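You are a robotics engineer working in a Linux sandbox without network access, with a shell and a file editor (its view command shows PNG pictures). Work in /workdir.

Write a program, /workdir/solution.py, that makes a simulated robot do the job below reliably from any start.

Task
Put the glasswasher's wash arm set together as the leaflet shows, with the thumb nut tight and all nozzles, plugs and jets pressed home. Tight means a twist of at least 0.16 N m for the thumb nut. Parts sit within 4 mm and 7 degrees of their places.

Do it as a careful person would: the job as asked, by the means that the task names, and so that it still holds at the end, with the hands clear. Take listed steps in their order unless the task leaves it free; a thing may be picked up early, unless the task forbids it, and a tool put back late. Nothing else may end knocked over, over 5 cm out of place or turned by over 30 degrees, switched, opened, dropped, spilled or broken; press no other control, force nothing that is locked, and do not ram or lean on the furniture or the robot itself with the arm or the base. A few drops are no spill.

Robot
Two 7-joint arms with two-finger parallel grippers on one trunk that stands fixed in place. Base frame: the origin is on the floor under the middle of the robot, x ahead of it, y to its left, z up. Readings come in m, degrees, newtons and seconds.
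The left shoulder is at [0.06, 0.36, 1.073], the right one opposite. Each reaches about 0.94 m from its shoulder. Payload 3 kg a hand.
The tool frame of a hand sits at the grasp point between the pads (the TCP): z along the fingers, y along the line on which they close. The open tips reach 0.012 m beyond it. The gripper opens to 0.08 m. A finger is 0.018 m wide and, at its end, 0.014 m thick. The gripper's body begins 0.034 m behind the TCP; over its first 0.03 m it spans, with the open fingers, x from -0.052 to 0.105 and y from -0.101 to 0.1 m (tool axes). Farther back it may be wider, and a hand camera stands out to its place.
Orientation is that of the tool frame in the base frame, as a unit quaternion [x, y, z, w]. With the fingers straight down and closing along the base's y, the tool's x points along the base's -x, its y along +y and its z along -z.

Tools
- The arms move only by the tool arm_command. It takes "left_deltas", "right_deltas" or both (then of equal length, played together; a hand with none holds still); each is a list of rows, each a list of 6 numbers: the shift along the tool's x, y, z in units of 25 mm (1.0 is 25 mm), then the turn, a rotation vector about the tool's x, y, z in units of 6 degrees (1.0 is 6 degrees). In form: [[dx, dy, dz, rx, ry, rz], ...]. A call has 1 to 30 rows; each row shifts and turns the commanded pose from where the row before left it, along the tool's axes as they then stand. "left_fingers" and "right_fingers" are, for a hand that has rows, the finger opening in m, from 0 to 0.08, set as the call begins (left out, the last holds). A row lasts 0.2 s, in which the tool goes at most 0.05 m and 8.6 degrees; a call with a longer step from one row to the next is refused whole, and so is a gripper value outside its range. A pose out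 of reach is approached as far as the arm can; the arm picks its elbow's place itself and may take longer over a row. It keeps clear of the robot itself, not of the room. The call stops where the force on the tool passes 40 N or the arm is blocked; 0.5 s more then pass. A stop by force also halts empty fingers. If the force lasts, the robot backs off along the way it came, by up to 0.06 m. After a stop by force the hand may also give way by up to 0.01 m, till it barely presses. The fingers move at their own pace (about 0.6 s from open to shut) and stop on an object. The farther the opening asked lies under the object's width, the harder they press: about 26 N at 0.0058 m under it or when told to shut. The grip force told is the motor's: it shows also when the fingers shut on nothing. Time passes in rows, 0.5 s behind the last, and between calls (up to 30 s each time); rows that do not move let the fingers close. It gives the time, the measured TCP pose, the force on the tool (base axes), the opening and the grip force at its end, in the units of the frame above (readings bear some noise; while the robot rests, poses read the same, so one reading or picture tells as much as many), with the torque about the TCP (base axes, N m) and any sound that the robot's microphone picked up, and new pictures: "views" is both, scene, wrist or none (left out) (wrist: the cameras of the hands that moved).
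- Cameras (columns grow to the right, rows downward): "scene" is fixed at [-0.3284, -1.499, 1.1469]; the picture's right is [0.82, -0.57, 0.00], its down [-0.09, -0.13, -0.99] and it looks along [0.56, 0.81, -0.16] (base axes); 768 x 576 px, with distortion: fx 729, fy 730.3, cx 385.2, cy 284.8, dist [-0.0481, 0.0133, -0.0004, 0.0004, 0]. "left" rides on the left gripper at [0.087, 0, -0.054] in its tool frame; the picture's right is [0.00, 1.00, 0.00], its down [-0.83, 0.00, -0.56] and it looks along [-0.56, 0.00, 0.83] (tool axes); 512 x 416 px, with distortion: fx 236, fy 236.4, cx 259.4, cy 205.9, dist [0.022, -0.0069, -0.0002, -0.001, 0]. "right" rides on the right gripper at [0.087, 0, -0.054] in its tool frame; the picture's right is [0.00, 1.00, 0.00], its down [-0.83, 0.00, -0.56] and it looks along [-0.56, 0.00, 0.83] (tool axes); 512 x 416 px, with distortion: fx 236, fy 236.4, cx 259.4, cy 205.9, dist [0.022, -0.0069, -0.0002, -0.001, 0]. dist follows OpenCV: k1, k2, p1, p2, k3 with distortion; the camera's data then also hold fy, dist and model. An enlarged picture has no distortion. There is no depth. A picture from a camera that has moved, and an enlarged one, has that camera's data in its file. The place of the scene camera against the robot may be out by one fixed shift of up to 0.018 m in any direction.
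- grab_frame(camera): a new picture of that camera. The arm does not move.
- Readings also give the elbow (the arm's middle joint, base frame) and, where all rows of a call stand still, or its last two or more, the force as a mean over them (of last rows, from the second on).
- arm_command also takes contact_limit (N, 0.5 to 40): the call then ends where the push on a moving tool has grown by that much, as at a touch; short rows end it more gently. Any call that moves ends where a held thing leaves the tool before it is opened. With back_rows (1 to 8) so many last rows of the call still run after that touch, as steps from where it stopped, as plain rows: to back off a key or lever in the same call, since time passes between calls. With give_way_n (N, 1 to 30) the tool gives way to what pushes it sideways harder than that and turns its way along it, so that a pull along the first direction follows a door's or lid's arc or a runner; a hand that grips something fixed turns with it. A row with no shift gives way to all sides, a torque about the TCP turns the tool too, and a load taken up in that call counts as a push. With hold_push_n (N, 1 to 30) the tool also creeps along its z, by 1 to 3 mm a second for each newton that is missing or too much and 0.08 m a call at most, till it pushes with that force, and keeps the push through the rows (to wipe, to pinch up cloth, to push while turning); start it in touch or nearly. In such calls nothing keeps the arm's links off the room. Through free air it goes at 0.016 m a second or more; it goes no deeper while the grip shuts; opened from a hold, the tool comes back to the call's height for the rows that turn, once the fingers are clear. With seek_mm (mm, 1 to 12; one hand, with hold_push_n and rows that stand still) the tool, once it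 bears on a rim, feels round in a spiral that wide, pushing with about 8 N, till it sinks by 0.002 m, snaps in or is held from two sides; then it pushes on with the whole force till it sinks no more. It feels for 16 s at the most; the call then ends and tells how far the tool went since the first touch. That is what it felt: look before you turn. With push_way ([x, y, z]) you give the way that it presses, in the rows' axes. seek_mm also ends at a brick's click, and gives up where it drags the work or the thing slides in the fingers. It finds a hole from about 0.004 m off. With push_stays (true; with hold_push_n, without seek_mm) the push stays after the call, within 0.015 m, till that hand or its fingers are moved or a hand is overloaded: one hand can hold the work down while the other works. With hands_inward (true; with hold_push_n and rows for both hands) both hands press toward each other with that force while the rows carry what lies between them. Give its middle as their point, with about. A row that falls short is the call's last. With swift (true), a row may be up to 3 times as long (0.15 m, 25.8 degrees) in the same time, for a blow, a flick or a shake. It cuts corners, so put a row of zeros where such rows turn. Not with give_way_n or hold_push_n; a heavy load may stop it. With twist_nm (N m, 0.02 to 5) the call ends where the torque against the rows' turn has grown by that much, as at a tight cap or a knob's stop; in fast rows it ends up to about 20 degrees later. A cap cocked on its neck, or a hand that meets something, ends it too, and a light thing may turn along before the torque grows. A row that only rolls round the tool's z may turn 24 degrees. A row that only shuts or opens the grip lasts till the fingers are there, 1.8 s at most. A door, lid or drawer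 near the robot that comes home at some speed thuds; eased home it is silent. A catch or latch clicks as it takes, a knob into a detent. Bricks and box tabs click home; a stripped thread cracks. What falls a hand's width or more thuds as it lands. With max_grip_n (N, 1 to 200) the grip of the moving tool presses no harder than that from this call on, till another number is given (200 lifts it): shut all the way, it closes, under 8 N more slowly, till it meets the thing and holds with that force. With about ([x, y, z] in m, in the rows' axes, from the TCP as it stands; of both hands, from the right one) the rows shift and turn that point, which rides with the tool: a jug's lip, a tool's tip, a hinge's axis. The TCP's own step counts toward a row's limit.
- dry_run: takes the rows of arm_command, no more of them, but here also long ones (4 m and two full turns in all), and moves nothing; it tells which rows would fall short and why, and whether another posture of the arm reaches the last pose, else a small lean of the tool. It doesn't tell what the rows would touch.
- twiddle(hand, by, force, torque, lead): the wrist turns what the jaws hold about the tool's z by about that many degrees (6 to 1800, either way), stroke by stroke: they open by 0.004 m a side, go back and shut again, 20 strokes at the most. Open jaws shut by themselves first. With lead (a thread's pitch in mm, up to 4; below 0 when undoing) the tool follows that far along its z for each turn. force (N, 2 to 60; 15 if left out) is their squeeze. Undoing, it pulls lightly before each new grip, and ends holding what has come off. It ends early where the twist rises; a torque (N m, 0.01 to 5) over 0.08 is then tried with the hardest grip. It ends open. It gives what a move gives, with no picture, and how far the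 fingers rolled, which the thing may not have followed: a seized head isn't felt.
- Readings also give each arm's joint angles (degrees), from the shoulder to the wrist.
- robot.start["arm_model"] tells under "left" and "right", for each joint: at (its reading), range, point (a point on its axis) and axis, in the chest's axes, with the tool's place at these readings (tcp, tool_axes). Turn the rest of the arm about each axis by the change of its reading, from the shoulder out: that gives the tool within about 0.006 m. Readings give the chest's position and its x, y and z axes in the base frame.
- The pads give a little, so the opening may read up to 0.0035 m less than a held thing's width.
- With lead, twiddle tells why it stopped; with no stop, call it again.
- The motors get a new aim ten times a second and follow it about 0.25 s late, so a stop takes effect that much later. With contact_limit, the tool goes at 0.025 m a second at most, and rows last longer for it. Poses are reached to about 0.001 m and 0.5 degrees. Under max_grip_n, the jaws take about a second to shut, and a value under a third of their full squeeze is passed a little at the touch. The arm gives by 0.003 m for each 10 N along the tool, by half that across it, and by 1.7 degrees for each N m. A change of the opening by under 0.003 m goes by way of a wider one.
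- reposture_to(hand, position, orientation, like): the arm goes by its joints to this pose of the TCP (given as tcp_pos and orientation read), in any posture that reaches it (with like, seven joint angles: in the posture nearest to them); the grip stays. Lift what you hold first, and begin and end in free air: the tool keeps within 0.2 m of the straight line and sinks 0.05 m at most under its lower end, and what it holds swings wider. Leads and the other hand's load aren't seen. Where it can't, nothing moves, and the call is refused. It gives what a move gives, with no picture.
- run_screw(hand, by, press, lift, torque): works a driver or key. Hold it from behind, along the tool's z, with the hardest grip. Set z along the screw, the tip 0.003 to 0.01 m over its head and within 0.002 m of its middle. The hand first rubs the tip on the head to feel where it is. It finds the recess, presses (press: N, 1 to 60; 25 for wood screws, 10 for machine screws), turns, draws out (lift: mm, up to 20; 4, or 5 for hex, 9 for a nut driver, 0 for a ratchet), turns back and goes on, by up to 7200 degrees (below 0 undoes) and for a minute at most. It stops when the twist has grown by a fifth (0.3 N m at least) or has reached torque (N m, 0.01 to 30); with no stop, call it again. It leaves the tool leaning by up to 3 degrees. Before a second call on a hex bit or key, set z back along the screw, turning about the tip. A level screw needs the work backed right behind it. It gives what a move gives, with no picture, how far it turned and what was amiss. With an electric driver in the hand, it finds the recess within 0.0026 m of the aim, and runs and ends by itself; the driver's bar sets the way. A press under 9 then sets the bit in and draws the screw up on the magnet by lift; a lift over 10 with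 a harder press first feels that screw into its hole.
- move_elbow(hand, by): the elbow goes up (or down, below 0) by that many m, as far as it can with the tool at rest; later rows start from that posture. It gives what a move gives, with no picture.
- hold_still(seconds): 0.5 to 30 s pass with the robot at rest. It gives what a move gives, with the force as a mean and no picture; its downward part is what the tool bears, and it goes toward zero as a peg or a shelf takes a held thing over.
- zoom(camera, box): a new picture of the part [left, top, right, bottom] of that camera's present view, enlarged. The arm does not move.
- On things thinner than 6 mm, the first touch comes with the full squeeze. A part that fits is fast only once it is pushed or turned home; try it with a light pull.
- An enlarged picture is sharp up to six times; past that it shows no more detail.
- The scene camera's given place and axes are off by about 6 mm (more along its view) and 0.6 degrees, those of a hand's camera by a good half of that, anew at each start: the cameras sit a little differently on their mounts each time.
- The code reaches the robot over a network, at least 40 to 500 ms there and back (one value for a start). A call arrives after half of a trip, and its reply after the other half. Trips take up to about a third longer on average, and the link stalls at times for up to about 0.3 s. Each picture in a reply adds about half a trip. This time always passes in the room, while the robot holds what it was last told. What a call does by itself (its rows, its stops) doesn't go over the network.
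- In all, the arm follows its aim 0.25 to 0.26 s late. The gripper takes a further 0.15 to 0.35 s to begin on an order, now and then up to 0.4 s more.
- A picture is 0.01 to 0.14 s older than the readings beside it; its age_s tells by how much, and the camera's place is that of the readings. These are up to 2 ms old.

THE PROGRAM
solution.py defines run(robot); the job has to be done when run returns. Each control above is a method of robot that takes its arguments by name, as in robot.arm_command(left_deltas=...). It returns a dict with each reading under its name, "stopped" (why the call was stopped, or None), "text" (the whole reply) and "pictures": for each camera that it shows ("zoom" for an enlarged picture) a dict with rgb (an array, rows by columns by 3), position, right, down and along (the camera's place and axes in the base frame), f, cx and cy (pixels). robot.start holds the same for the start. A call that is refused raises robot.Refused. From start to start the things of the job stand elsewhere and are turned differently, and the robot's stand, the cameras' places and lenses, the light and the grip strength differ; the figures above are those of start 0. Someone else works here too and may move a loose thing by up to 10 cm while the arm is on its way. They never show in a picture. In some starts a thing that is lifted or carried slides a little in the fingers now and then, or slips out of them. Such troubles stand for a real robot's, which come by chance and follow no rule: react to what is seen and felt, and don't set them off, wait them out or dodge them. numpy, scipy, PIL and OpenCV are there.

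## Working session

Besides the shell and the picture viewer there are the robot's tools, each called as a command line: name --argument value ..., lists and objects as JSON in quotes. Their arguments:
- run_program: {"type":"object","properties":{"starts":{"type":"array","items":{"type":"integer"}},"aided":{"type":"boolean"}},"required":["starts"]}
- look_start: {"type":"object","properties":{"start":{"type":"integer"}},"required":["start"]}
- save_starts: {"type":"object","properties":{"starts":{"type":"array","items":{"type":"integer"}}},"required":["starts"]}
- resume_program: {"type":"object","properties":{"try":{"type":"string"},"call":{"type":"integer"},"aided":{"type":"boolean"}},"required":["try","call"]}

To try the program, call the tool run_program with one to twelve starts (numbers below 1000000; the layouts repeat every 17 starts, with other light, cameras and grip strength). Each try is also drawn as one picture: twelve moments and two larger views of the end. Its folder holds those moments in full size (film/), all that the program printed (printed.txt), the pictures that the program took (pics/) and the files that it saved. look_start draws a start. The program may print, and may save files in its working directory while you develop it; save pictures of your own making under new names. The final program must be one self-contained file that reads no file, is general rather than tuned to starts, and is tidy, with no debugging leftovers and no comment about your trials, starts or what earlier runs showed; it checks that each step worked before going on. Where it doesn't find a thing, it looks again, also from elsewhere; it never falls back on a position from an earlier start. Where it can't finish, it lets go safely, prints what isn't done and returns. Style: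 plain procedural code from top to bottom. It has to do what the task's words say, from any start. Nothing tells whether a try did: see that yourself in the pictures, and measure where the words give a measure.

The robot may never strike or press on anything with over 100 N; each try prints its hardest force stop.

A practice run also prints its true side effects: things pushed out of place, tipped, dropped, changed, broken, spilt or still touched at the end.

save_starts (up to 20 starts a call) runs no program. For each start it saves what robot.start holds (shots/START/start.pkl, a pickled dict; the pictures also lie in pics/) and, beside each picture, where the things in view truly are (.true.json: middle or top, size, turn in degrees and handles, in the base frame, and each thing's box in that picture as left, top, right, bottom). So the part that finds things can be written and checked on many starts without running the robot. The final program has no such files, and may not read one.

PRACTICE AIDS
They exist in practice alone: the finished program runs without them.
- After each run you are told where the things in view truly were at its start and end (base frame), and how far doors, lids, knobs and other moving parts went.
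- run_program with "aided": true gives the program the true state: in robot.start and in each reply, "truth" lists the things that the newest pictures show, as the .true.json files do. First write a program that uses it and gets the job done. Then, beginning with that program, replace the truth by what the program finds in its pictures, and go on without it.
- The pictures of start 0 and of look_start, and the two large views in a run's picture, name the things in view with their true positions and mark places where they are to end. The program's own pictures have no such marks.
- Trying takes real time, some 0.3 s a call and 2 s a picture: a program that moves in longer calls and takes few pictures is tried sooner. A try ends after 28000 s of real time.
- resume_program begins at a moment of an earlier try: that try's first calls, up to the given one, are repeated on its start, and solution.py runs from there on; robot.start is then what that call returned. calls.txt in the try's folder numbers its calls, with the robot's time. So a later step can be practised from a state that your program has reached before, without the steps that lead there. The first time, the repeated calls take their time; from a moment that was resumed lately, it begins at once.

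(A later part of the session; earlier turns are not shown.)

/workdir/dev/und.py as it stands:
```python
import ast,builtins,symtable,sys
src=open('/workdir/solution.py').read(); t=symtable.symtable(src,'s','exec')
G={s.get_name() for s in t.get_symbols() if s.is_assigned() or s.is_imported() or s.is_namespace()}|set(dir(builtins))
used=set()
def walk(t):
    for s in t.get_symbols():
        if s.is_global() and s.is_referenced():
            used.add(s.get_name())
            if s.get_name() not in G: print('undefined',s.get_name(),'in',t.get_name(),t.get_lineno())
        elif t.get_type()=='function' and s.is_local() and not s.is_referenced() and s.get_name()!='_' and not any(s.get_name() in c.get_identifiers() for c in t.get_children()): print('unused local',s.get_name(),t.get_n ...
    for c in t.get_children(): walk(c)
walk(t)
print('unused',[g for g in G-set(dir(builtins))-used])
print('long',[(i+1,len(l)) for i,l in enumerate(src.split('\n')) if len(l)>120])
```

```bash
cd /workdir; cat dev/mk.sh; dev/mk.sh log; python3 dev/und.py; wc -l src/* solution.py
```

```text
#!/bin/bash
cd /workdir; cat src/*.py $( [ -n "$1" ] && echo dev/devlog.py ) $( [ -n "$1" ] && [ "$1" != log ] && echo dev/$1.py ) > solution.py; python3 -m py_compile solution.py && wc -l solution.py
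2280 solution.py
unused local hand line
unused local corners bar_shape
unused local .0 genexpr
unused local pivot pixel_rates
unused local here pixel_rates
unused local .0 genexpr
unused local .0 genexpr
unused local .0 genexpr
unused local kind things_of
unused local .0 genexpr
unused local but standing
unused local thing forget
unused local boxes corners_of
unused local .0 genexpr
unused local front route
unused local .0 genexpr
unused local place bodies_of
unused local .0 genexpr
unused local kind resting_poses
unused local known find_small
unused local .0 genexpr
unused local .0 genexpr
unused local .0 genexpr
unused local middles tray_in
unused local .0 genexpr
unused local .0 genexpr
unused local pitches upright_grasps
unused local tips upright_grasps
unused local crown upside_down_grasps
unused local head leaning_grasps
unused local any_hole open_seats
unused local .0 genexpr
unused local .0 genexpr
unused local side inspect_side
unused local .0 genexpr
unused local .0 genexpr
unused local home spin_arms
unused local radius spin_arms
unused local tips spin_arms
unused local end spin_arms
unused local facing spin_arms
unused local .0 genexpr
unused local crown planner
unused local .0 genexpr
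unused local .0 genexpr
unused local .0 genexpr
unused local .0 genexpr
unused local .0 genexpr
unused local .0 genexpr
unused local .0 genexpr
unused []
long [(360, 124), (371, 123), (374, 132), (554, 125), (778, 123), (952, 126), (1196, 124), (1238, 122), (1432, 122), (1529, 121), (1796, 124), (1989, 126), (2197, 152), (2216, 130), (2218, 152), (2221, 225), (2228, 133), (2229, 193), (2241, 192), (2245, 123), (2249, 163), (2251, 207), (2253, 247), (2265, 125), (2270, 260), (2271, 187), (2280, 215)]
   104 src/10_base.py
   114 src/20_motion.py
   103 src/30_camera.py
    84 src/35_shapes.py
   187 src/40_fit.py
   281 src/50_room.py
   225 src/60_find.py
   209 src/65_survey.py
   281 src/70_plan.py
   227 src/80_handle.py
   376 src/85_mount.py
  2280 solution.py
  4471 total
```

```bash
cd /workdir; cat src/10_base.py src/20_motion.py
```

```text
"""Puts the glasswasher's wash arm set together.

Lengths are metres and angles degrees. A pose is a 4 x 4 matrix in the base frame.
"""
import itertools

import cv2
import numpy as np
from scipy.ndimage import binary_fill_holes
from scipy.spatial import KDTree
from scipy.spatial.transform import Rotation

MM = 0.001
HANDS = ("left", "right")
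SIDE = {"left": 1, "right": -1}
OTHER = {"left": "right", "right": "left"}
UP = np.array([0.0, 0.0, 1.0])
FINGERS_DOWN = np.diag([-1.0, 1.0, -1.0])

# What is known of the robot and of the bench. run() fills both.
rig = {}
bench = {}


class Trouble(Exception):
    """A step did not work."""


def first(entry):
    return entry[0]


def second(entry):
    return entry[1]


# ---------------------------------------------------------------- geometry

def unit(v):
    v = np.asarray(v, float)
    return v / max(np.linalg.norm(v), 1e-12)


def turn(axis, degrees):
    return Rotation.from_rotvec(unit(axis) * np.radians(degrees)).as_matrix()


def turn_between(a, b):
    """The least rotation that takes direction a to direction b."""
    axis = np.cross(a, b)
    if np.linalg.norm(axis) < 1e-9:
        axis = np.cross(a, [0.6, 0.64, 0.48])
    return turn(axis, angle_between(a, b))


def angle_between(a, b):
    return np.degrees(np.arccos(np.clip(unit(a) @ unit(b), -1, 1)))


def rotation_vector(rotation):
    return Rotation.from_matrix(rotation).as_rotvec(degrees=True)


def wrap(angle, period=360):
    return (angle + period / 2) % period - period / 2


def bearing(v):
    return np.degrees(np.arctan2(v[1], v[0]))


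def level(yaw):
    """The level unit vector with this bearing."""
    return turn(UP, yaw)[:, 0]


def pose(position=(0, 0, 0), rotation=np.eye(3)):
    result = np.eye(4)
    result[:3, :3] = rotation
    result[:3, 3] = position
    return result


def inverse(p):
    return pose(-p[:3, :3].T @ p[:3, 3], p[:3, :3].T)


def apply(p, points):
    return np.asarray(points, float) @ p[:3, :3].T + p[:3, 3]


def shifted(p, by):
    return pose(p[:3, 3] + by, p[:3, :3])


def distance(a, b):
    return np.linalg.norm(a[:3, 3] - b[:3, 3])


def hand_rotation(yaw=0, pitch=0, roll=0):
    """Fingers down. Yaw is the way the camera faces, and pitch lifts its gaze."""
    return turn(UP, yaw) @ FINGERS_DOWN @ turn([0, 1, 0], -pitch) @ turn([1, 0, 0], roll)


# ---------------------------------------------------------------- moving the arms

def call(control, **arguments):
    reply = getattr(rig["robot"], control)(**arguments)
    if "left_tcp_pos" in reply:
        rig["reading"] = reply
    rig["snaps"] += "snap" in str(reply.get("heard"))
    return reply


def tcp(hand):
    reading = rig["reading"]
    return pose(reading[hand + "_tcp_pos"], Rotation.from_quat(reading[hand + "_orientation"]).as_matrix())


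def opening(hand):
    return rig["reading"][hand + "_grip_width"]


def force(hand):
    return np.array(rig["reading"][hand + "_ft_force"])


def shoulder(hand):
    return np.array(rig["reading"]["chest position"]) + [0.06, 0.36 * SIDE[hand], 0]


def stretch(hand, goal):
    """How far the wrist is from the shoulder at this pose. The arm is straight at 0.72 m."""
    wrist = goal[:3, 3] - 0.207 * goal[:3, 2] - shoulder(hand)
    along = wrist @ goal[:3, 2]
    return np.hypot(along, np.linalg.norm(wrist - along * goal[:3, 2]) - 0.088)


def heading(hand, goal):
    """The hand's yaw, counted through the range of its last joint."""
    quaternion = Rotation.from_matrix(goal[:3, :3] @ FINGERS_DOWN).as_quat()
    middle = bearing(goal[:3, 3] - shoulder(hand)) - 45 * SIDE[hand]
    return middle + wrap(np.degrees(2 * np.arctan2(quaternion[2], quaternion[3])) - middle)


def line(hand, start, goal, pace=0.04, swing=8.0):
    """Poses along the straight way from start to goal, turning the way the wrist can."""
    yaws = [heading(hand, p) for p in (start, goal)]
    leans = [rotation_vector(turn(UP, -yaw) @ p[:3, :3] @ FINGERS_DOWN) for yaw, p in zip(yaws, (start, goal))]
    angle = np.hypot(yaws[1] - yaws[0], np.linalg.norm(leans[1] - leans[0]))
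    count = int(np.ceil(max(distance(start, goal) / pace, angle / swing, 1)))
    poses = []
    for share in np.arange(1, count + 1) / count:
        lean = Rotation.from_rotvec(leans[0] + share * (leans[1] - leans[0]), degrees=True).as_matrix()
        rotation = turn(UP, yaws[0] + share * (yaws[1] - yaws[0])) @ lean @ FINGERS_DOWN
        poses.append(pose(start[:3, 3] + share * (goal[:3, 3] - start[:3, 3]), rotation))
    return poses


def path(hand, start, goals, pace=0.04, swing=8.0):
    poses = [start]
    for goal in goals:
        poses += line(hand, poses[-1], goal, pace, swing)
    return poses


def rows_of(poses):
    """The rows through these poses, and where they end. The robot rounds each row, so the next makes up for that."""
    rows, here = [], poses[0]
    for goal in poses[1:]:
        step = inverse(here) @ goal
        shift, rotation = step[:3, 3].round(4), rotation_vector(step[:3, :3]).round(2)
        rows.append([*map(float, shift / 0.025), *map(float, rotation / 6)])
        here = here @ pose(shift, Rotation.from_rotvec(rotation, degrees=True).as_matrix())
    return rows, here


def move(hand, *goals, pace=0.04, swing=8.0, rest=0, fingers=None, **options):
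    """Moves the hand in straight lines through the goals. Returns why it stopped early, or None."""
    rows, end = rows_of(path(hand, rig["aim"][hand], goals, pace, swing))
    rows += [[0.0] * 6] * rest
    if fingers is not None:
        options[hand + "_fingers"] = float(np.clip(fingers, 0, 0.08))
    stopped = None
    while rows and not stopped:
        reply = call("arm_command", **{hand + "_deltas": rows[:30]}, **options)
        stopped = reply["stopped"] or ("out of reach" if "out of reach" in reply["text"] else None)
        rows = rows[30:]
    strayed = distance(tcp(hand), end) > 6 * MM
    rig["aim"][hand] = tcp(hand) if stopped or strayed or "hold_push_n" in options else end
    return stopped


def ease_down(hand, goal, lifts):
    """Comes down on the goal in steps (mm above it). Each makes up for part of the error that the last one left."""
    for lift in lifts:
        stopped = move(hand, shifted(goal, lift * MM * UP), rest=1)
        if stopped:
            raise Trouble(f"the {hand} hand was stopped on its way down ({stopped})")
        aim, here = rig["aim"][hand], tcp(hand)
        error = np.concatenate([(here - aim)[:3, 3], rotation_vector(here[:3, :3] @ aim[:3, :3].T)])
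        rig["aim"][hand] = nudged(aim, error * (0.5 if lift > 10 else 0.25), np.eye(3))


def push_down(hand, newtons):
    """Presses straight down for a moment."""
    move(hand, rig["aim"][hand], rest=8, hold_push_n=newtons, push_way=[float(v) for v in -tcp(hand)[2, :3]])


def lift_hand(hand, height, **options):
    return move(hand, shifted(rig["aim"][hand], height * UP), pace=0.012, rest=1, **options)


def set_fingers(hand, width, **options):
    move(hand, rig["aim"][hand], fingers=width, **options)
    return opening(hand)
```

```bash
cd /workdir; cat src/85_mount.py
```

```text
# ---------------------------------------------------------------- putting parts on the spindle

def tool_for(thing, place, lift=0.0):
    """The tool pose that holds the load this far above a place."""
    return shifted(place, lift * UP) @ inverse(thing["in hand"])


def sees_hub(hand):
    """Whether the hand's camera plainly shows the hub where it should be."""
    hub = things_of("hub")[0]
    view = look(hand, apply(hub["place"], circle(0.075, 0.012)), 6 * MM)
    return fit(SHAPES["hub"], hub["place"], [view], (3, 3, 0), 0, blockers=others_near(hub))[1] > 0.47


def sight_spindle(hand, base, seat):
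    """Looks at the hand's load and the spindle together. Returns the load's seat as that picture has it."""
    hub = things_of("hub")[0]
    in_saddle = base["kind"] == "wash arm"
    spindle = apply(hub["place"], [0.06 * UP, SPINDLE_TOP * UP])
    view = look_with_load(hand, spindle, 0.03 if in_saddle else 8 * MM)
    start = pose([*seat[:2, 3], hub["place"][2, 3]])
    place, support = fit(SHAPES["spindle"], start, [view], (5, 5, 0), 0, blockers=others_near(hub))
    if support < 0.4 or distance(place, hub["place"]) > 5 * MM:
        raise Trouble("the hub is not where it was")
    yaw = bearing(base["place"][:3, 0])
    spun = bearing(follow_arm(base, view, 12, 2)[:3, 0]) - yaw if in_saddle else 0
    return pose([*place[:2, 3], seat[2, 3]], turn(UP, spun) @ seat[:3, :3])


def over_spindle(hand, base, seat):
    """Brings the hand's load just above the spindle's tip. Returns its seat as the camera has it."""
    thing = load_of(hand)
    clear = bench["table"] + SPINDLE_TOP - seat[2, 3]
    hover = tool_for(thing, seat, clear + 0.022)
    hides_spindle = thing["kind"] in (*ARMS, "strainer")
    aside = 0.045 * hides_spindle * hover[:3, 1] * np.sign((shoulder(hand) - hover[:3, 3]) @ hover[:3, 1])
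    travel(hand, shifted(hover, aside))
    if not sees_hub(hand):
        measure_hub()
        travel(hand, shifted(hover, aside))
    seat = sight_spindle(hand, base, seat)
    ease_down(hand, tool_for(thing, seat, clear), (18, 13, 8))
    if hides_spindle:
        look_with_load(hand, [seat[:3, 3] + clear * UP])
    else:
        seat = sight_spindle(hand, base, seat)
    ease_down(hand, tool_for(thing, seat, clear), (3,))
    return seat


def twist_past(hand, seat, step):
    """Works the load down past a step of the spindle, twisting it to and fro. Returns its seat as that was felt."""
    thing = load_of(hand)
    for attempt in range(10):
        height = min(held_place(hand)[2, 3], step + 1.5 * MM)
        if height < step - 6 * MM:
            return seat
        if attempt % 3 == 2 and height > step - 2 * MM:
            seat, height = shifted(seat, 1.2 * MM * level(40 * attempt)), step + 1 * MM
        heights = np.arange(height, step - 8 * MM, -0.6 * MM)
        twists = 7 * np.sin(np.linspace(0, np.pi * (len(heights) // 4), len(heights)))
        tools = [tool_for(thing, seat @ pose(rotation=turn(UP, a)), z - seat[2, 3]) for z, a in zip(heights, twists)]
        if move(hand, *tools, pace=4 * MM, contact_limit=4):
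            seat = pose([*held_place(hand)[:2, 3], seat[2, 3]], seat[:3, :3])
        check_hold(hand)
    raise Trouble(f"the {thing['kind']} caught on the spindle")


def slide_down(hand, seat):
    """Lowers the load along the spindle, as far as the hand can go with it."""
    thing = load_of(hand)
    lift = release_lift(thing, seat)
    step = bench["table"] + (BOSS_TOP if thing["kind"] == "strainer" else SPINDLE_SHOULDER)
    if seat[2, 3] + lift < step - 7 * MM:
        seat = twist_past(hand, seat, step)
    for _ in range(4):
        goal = tool_for(thing, seat, lift or -0.5 * MM)
        move(hand, goal, pace=3 * MM, rest=1, contact_limit=8)
        check_hold(hand)
        if tcp(hand)[2, 3] < goal[2, 3] + 3 * MM:
            return
        seat = pose([*held_place(hand)[:2, 3], seat[2, 3]], seat[:3, :3])


def height_over_seat(hand, kind, seat):
    """How far above its seat a part sits on the spindle, or None if it is not to be seen there."""
    rises = np.arange(0, bench["table"] + SPINDLE_TOP - seat[2, 3], 6 * MM)
    view = look(hand, [outline_points(kind, shifted(seat, rise * UP)) for rise in rises], 0.012)
    blockers, tilt = others_near({"place": seat}), (2, 2, 8 * (kind in ARMS))
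    fits = []
    for rise in rises:
        fits.append(fit(SHAPES[kind], shifted(seat, rise * UP), [view], (1.5, 1.5, 3), tilt, seat[:3, :3], blockers))
        if fits[0][1] > 0.7:
            break
    place, support = max(fits, key=second)
    return (place - seat)[2, 3] if support > 0.5 else None


def slide_on(hand, base, seat):
    """Puts the strainer, a ring or an arm on the spindle. One that slips on the way may have landed there, too."""
    thing = load_of(hand)
    kind = thing["kind"]
    try:
        aim = over_spindle(hand, base, seat)
        seat = pose(seat[:3, 3], aim[:3, :3])
        slide_down(hand, aim)
    except Trouble:
        if load_of(hand):
            raise
    let_go(hand, 0.07)
    forget(thing)
    rise = height_over_seat(hand, kind, seat)
    if rise is None or rise > 3.5 * MM:
        yaw = bearing(seat[:3, 3] - shoulder(hand)) - 45 * SIDE[hand]
        travel(hand, pose(things_of("hub")[0]["place"][:3, 3] + 0.15 * UP, hand_rotation(yaw)), 0.08)
        rise = height_over_seat(hand, kind, seat)
    if rise is None:
        raise Trouble(f"the {kind} is not on the spindle")
    if rise < 3.5 * MM:
        bench["things"].append({"kind": kind, "place": seat, "on": base, "home": True})
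    else:
        bench["things"].append({"kind": kind, "place": shifted(seat, rise * UP), "askew": True})


def start_nut(hand, base, seat):
    """Sets the thumb nut on the spindle and turns it until its thread has caught."""
    nut = load_of(hand)
    aim = over_spindle(hand, base, seat)
    if not fit_to_mount(nut):
        raise Trouble("the thumb nut has turned in the fingers")
    axis = [float(v) for v in nut["in hand"][:3, 3]]
    move(hand, tool_for(nut, aim, 4 * MM), pace=1.5 * MM, rest=1, contact_limit=3)
    call("arm_command", **{hand + "_deltas": [[0, 0, 0, 0, 0, NUT_START_TURN / 90]] * 15}, hold_push_n=4, about=axis)
    rig["aim"][hand] = tcp(hand)
    height = held_place(hand)[2, 3]
    if height > bench["table"] + SPINDLE_TOP - 3 * MM:
        raise Trouble("the thumb nut did not find the spindle")
    nut.update(on=base, place=pose([*seat[:2, 3], max(height, seat[2, 3])]))
    let_go(hand, 0.03)


def tighten_nut():
    """Runs the thumb nut down until it is tight, and feels whether its top is then as low as it should be."""
    nut, hub = mounted("nut")[0], things_of("hub")[0]
    axis = hub["place"][:3, 3]
    hand = min(HANDS, key=lambda hand: np.linalg.norm(shoulder(hand) - axis))
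    rotation = hand_rotation(bearing(axis - shoulder(hand)) - 45 * SIDE[hand])
    tool = pinch(axis, rotation, nut["place"][2, 3] + 7 * MM)
    travel(hand, shifted(tool, 0.04 * UP), 0.048)
    ease_down(hand, tool, (24, 12, 0))
    if set_fingers(hand, width_of("nut") - 6 * MM) < width_of("nut") - 4 * MM:
        let_go(hand)
        lose(nut)
    for _ in range(6):
        stopped = call("twiddle", hand=hand, by=1500, force=20, torque=0.25, lead=1.25)["stopped"]
        if stopped:
            break
    rig["aim"][hand] = tcp(hand)
    hub["measured"] = False
    lift_hand(hand, 0.04)
    seat = shifted(hub["place"], STACK[-1][1] * MM * UP)
    top = pinch(axis, rotation, seat[2, 3] + bounds("nut")[1, 2])
    move(hand, shifted(top, 0.016 * UP), rest=3, fingers=0)
    rise = feel_height(hand, top, 6 * MM)
    nut["place"] = shifted(seat, rise * UP)
    if "twist" not in str(stopped) or rise > 2.5 * MM:
        raise Trouble("the thumb nut is not tight")
    nut["home"] = True


# ---------------------------------------------------------------- putting pegs into their holes

def peg_over_hole(hand, arm, hole, tilt):
    """Looks at the held peg and the hole. Returns the arm's pose, and the peg's foot and the camera as seen from the hole."""
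    view = look_with_load(hand, [apply(arm["place"], hole)], 0.025)
    place = follow_arm(arm, view, 4, tilt)
    points = [(view["tool"] @ load_of(hand)["in hand"])[:3, 3], view["camera"][:3, 3]]
    return (place, *(apply(inverse(place), points) - hole))


def press_in(hand):
    """Pushes down, harder if need be, until a peg snaps in, and then eases off. Tells whether it did snap."""
    snaps = rig["snaps"]
    for newtons in (12, 17):
        if rig["snaps"] == snaps:
            push_down(hand, newtons)
    push_down(hand, 2)
    return rig["snaps"] > snaps


def peg_height(hand, peg):
    """How far a peg in its hole stands proud of its seat. One that is not in its hole is given up."""
    kind, arm = peg["kind"], peg["on"]
    view = look(hand, outline_points(kind, peg["place"]), 0.03)
    seat = follow_arm(arm, view, 8, 2) @ inverse(arm["place"]) @ peg["place"]
    place, _ = fit(SHAPES[kind], shifted(seat, 2 * MM * UP), [view], (0.5, 0.5, 5), 0, blockers=others_near(peg))
    if colour_match(kind, place, view) < 1:
        lose(peg)
    return (place - seat)[2, 3]


def insert(hand, arm, seat):
    """Sets a peg into its hole and presses it home. After a miss it aims nearer to or farther from the camera."""
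    peg = load_of(hand)
    kind, stem = peg["kind"], stem_of(peg["kind"])
    on_arm = inverse(arm["place"]) @ seat
    hole = on_arm[:3, 3] + stem * UP
    travel(hand, tool_for(peg, seat, stem + 0.035))
    place = track_arm(hand, arm, apply(arm["place"], hole))
    snaps = rig["snaps"]
    for depth in (0, 0, 1.3, -1.3, 2.6, -2.6):
        offset = depth * MM * level(bearing(tcp(hand)[:3, 1]) - 90)
        ease_down(hand, shifted(tool_for(peg, place @ on_arm, stem), offset), (16, 12, 8, 4))
        aim = shifted(peg_over_hole(hand, arm, hole, 1.5)[0] @ on_arm, offset)
        ease_down(hand, tool_for(peg, aim, stem), (2.5,))
        move(hand, tool_for(peg, aim, -8 * MM), pace=1.5 * MM, contact_limit=3)
        push_down(hand, 4)
        _, foot, eye = peg_over_hole(hand, arm, hole, 4)
        miss = np.linalg.norm(foot[:2])
        entered = foot[2] < -1.5 * MM and miss < 3 * MM
        centred = miss < 1.3 * MM and angle_between(eye, UP) < 70
        if rig["snaps"] > snaps or ((entered or centred) and press_in(hand)) or (entered and foot[2] < -4 * MM):
            break
        move(hand, tool_for(peg, aim, stem + 0.02), pace=5 * MM)
        place = track_arm(hand, arm, apply(arm["place"], hole))
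    else:
        fail_at(hand, tool_for(peg, seat), f"the {kind} did not go into its hole")
    let_go(hand, 0.05)
    peg.update(on=arm, place=arm["place"] @ on_arm)
    peg["home"] = peg_height(hand, peg) < 2 * MM and rig["snaps"] > snaps


def press_home(peg):
    """Presses a peg that stands in its hole home with the tips of the shut fingers."""
    def planner():
        crown, points = apply(peg["place"], bounds(peg["kind"])[1, 2] * UP), obstacles(but=peg)
        tools = [pinch(crown, hand_rotation(yaw), crown[2] + 3.5 * MM) for yaw in YAWS]
        return min(((*easiest(hand, tools, 0.0, points), hand) for hand in HANDS), key=first)

    (cost, tool, hand), spin = best_spin(planner)
    if spin:
        spin_arms(spin)
        cost, tool, hand = planner()
    if not np.isfinite(cost):
        raise Trouble(f"a {peg['kind']} is out of reach")
    travel(hand, shifted(tool, 0.045 * UP), 0.0)
    was = peg["place"]
    track_arm(hand, peg["on"], was[:3, 3])
    tool = peg["place"] @ inverse(was) @ tool
    ease_down(hand, tool, (14, 8))
    move(hand, shifted(tool, -0.014 * UP), pace=2 * MM, contact_limit=3)
    snapped = press_in(hand)
    move(hand, shifted(tool, 0.04 * UP), pace=0.012, rest=1)
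    if peg_height(hand, peg) > (3 if snapped else 2) * MM:
        raise Trouble(f"a {peg['kind']} is not pressed home")
    peg["home"] = True


# ---------------------------------------------------------------- the job

def next_part(kind):
    """The loose part to take next: those that stand upright and near the hub come first."""
    if not loose(kind):
        if mounted("wash arm"):
            spin_arms(35)
        raise Trouble(f"no loose {kind} is to be seen")
    hub = things_of("hub")[0]["place"]
    return min(loose(kind), key=lambda thing: distance(thing["place"], hub) + (attitude(thing["place"]) != "upright"))


def fetch(thing):
    """One move toward having a thing in hand: a closer look, tipping it over, turning the arms away or taking it up."""
    if on_its_side(thing) and not thing.get("inspected"):
        return inspect_side(thing)
    if on_its_side(thing) and best_topple(thing)[0] < 8:
        return topple(thing)
    for direct in (True, False):
        (cost, hand, tool), spin = best_spin(lambda: best_grasp(thing, direct))
        if cost < (12 + 6 * thing.get("moves", 0) if direct else np.inf):
            return spin_arms(spin) if spin else take(hand, thing, tool)
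    raise Trouble(f"the {thing['kind']} cannot be gripped where it is")


def bring(hand):
    """One move toward fitting the hand's load. A part that cannot be fitted as it is held is laid down afresh."""
    thing = load_of(hand)
    (cost, base, seat), spin = best_spin(lambda: best_seat(hand, thing, obstacles()))
    if not np.isfinite(cost):
        put_down(hand)
    elif spin:
        spin_arms(spin)
    elif thing["kind"] in PEGS:
        insert(hand, base, seat)
    elif thing["kind"] == "nut":
        start_nut(hand, base, seat)
    else:
        slide_on(hand, base, seat)


def finished(kind):
    return [thing for thing in mounted(kind) if thing.get("home")]


def add_part(kind, count):
    """Works on until this many parts of a kind are fitted."""
    for _ in range(16):
        holding = [hand for hand in HANDS if load_of(hand)]
        unfinished = [thing for thing in mounted(kind) if not thing.get("home")]
        if len(finished(kind)) >= count:
            return
        if not any(hub.get("measured") for hub in things_of("hub")):
            measure_hub()
        elif holding:
            bring(holding[0])
        elif not unfinished:
            fetch(next_part(kind))
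        elif kind == "nut":
            tighten_nut()
        else:
            press_home(unfinished[0])
    raise Trouble(f"the {kind} could not be brought to its place")


def persist(step, *arguments):
    """Does a step. After a trouble it empties the hands, looks the bench over and has another go."""
    for attempt in range(7):
        try:
            if attempt:
                withdraw()
                survey()
            return step(*arguments)
        except (Trouble, rig["robot"].Refused) as trouble:
            print(f"Trouble: {trouble}.")
    raise Trouble("too many attempts have failed")


def assemble():
    """Follows the leaflet: the stack on the spindle from the bottom up, then nozzles, plugs and jets."""
    get_ready()
    persist(survey)
    persist(feel_table)
    order = [kind for kind, _ in STACK] + [kind for kind in PEGS for _ in range(COUNTS[kind])]
    for index, kind in enumerate(order):
        persist(add_part, kind, order[:index + 1].count(kind))


def stand_clear():
    """Leaves both hands empty and away from the work. Where no free spot is found, a load is set straight down."""
    try:
        withdraw()
    except (Trouble, rig["robot"].Refused):
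        for hand in filter(load_of, HANDS):
            move(hand, shifted(tcp(hand), (bench["table"] - tcp(hand)[2, 3]) * UP), pace=5 * MM, contact_limit=3)
            let_go(hand)
    for hand in HANDS:
        try:
            park(hand)
        except (Trouble, rig["robot"].Refused) as trouble:
            print(f"Trouble: {trouble}.")


def run(robot):
    rig.update(robot=robot, reading=robot.start, correction={}, lens={}, mount={}, white={}, snaps=0,
               failed={hand: [] for hand in HANDS})
    bench.update(things=[], surveys=0)
    call("hold_still", seconds=0.5)
    rig["aim"] = {hand: tcp(hand) for hand in HANDS}
    try:
        assemble()
        print("The wash arm set is together.")
    except (Trouble, robot.Refused) as trouble:
        left = [f"{count - len(finished(kind))} x {kind}" for kind, count in COUNTS.items()
                if kind != "hub" and len(finished(kind)) < count]
        print(f"Stopped: {trouble}. Not fitted: {', '.join(left)}.")
    if "table" in bench:
        stand_clear()
```

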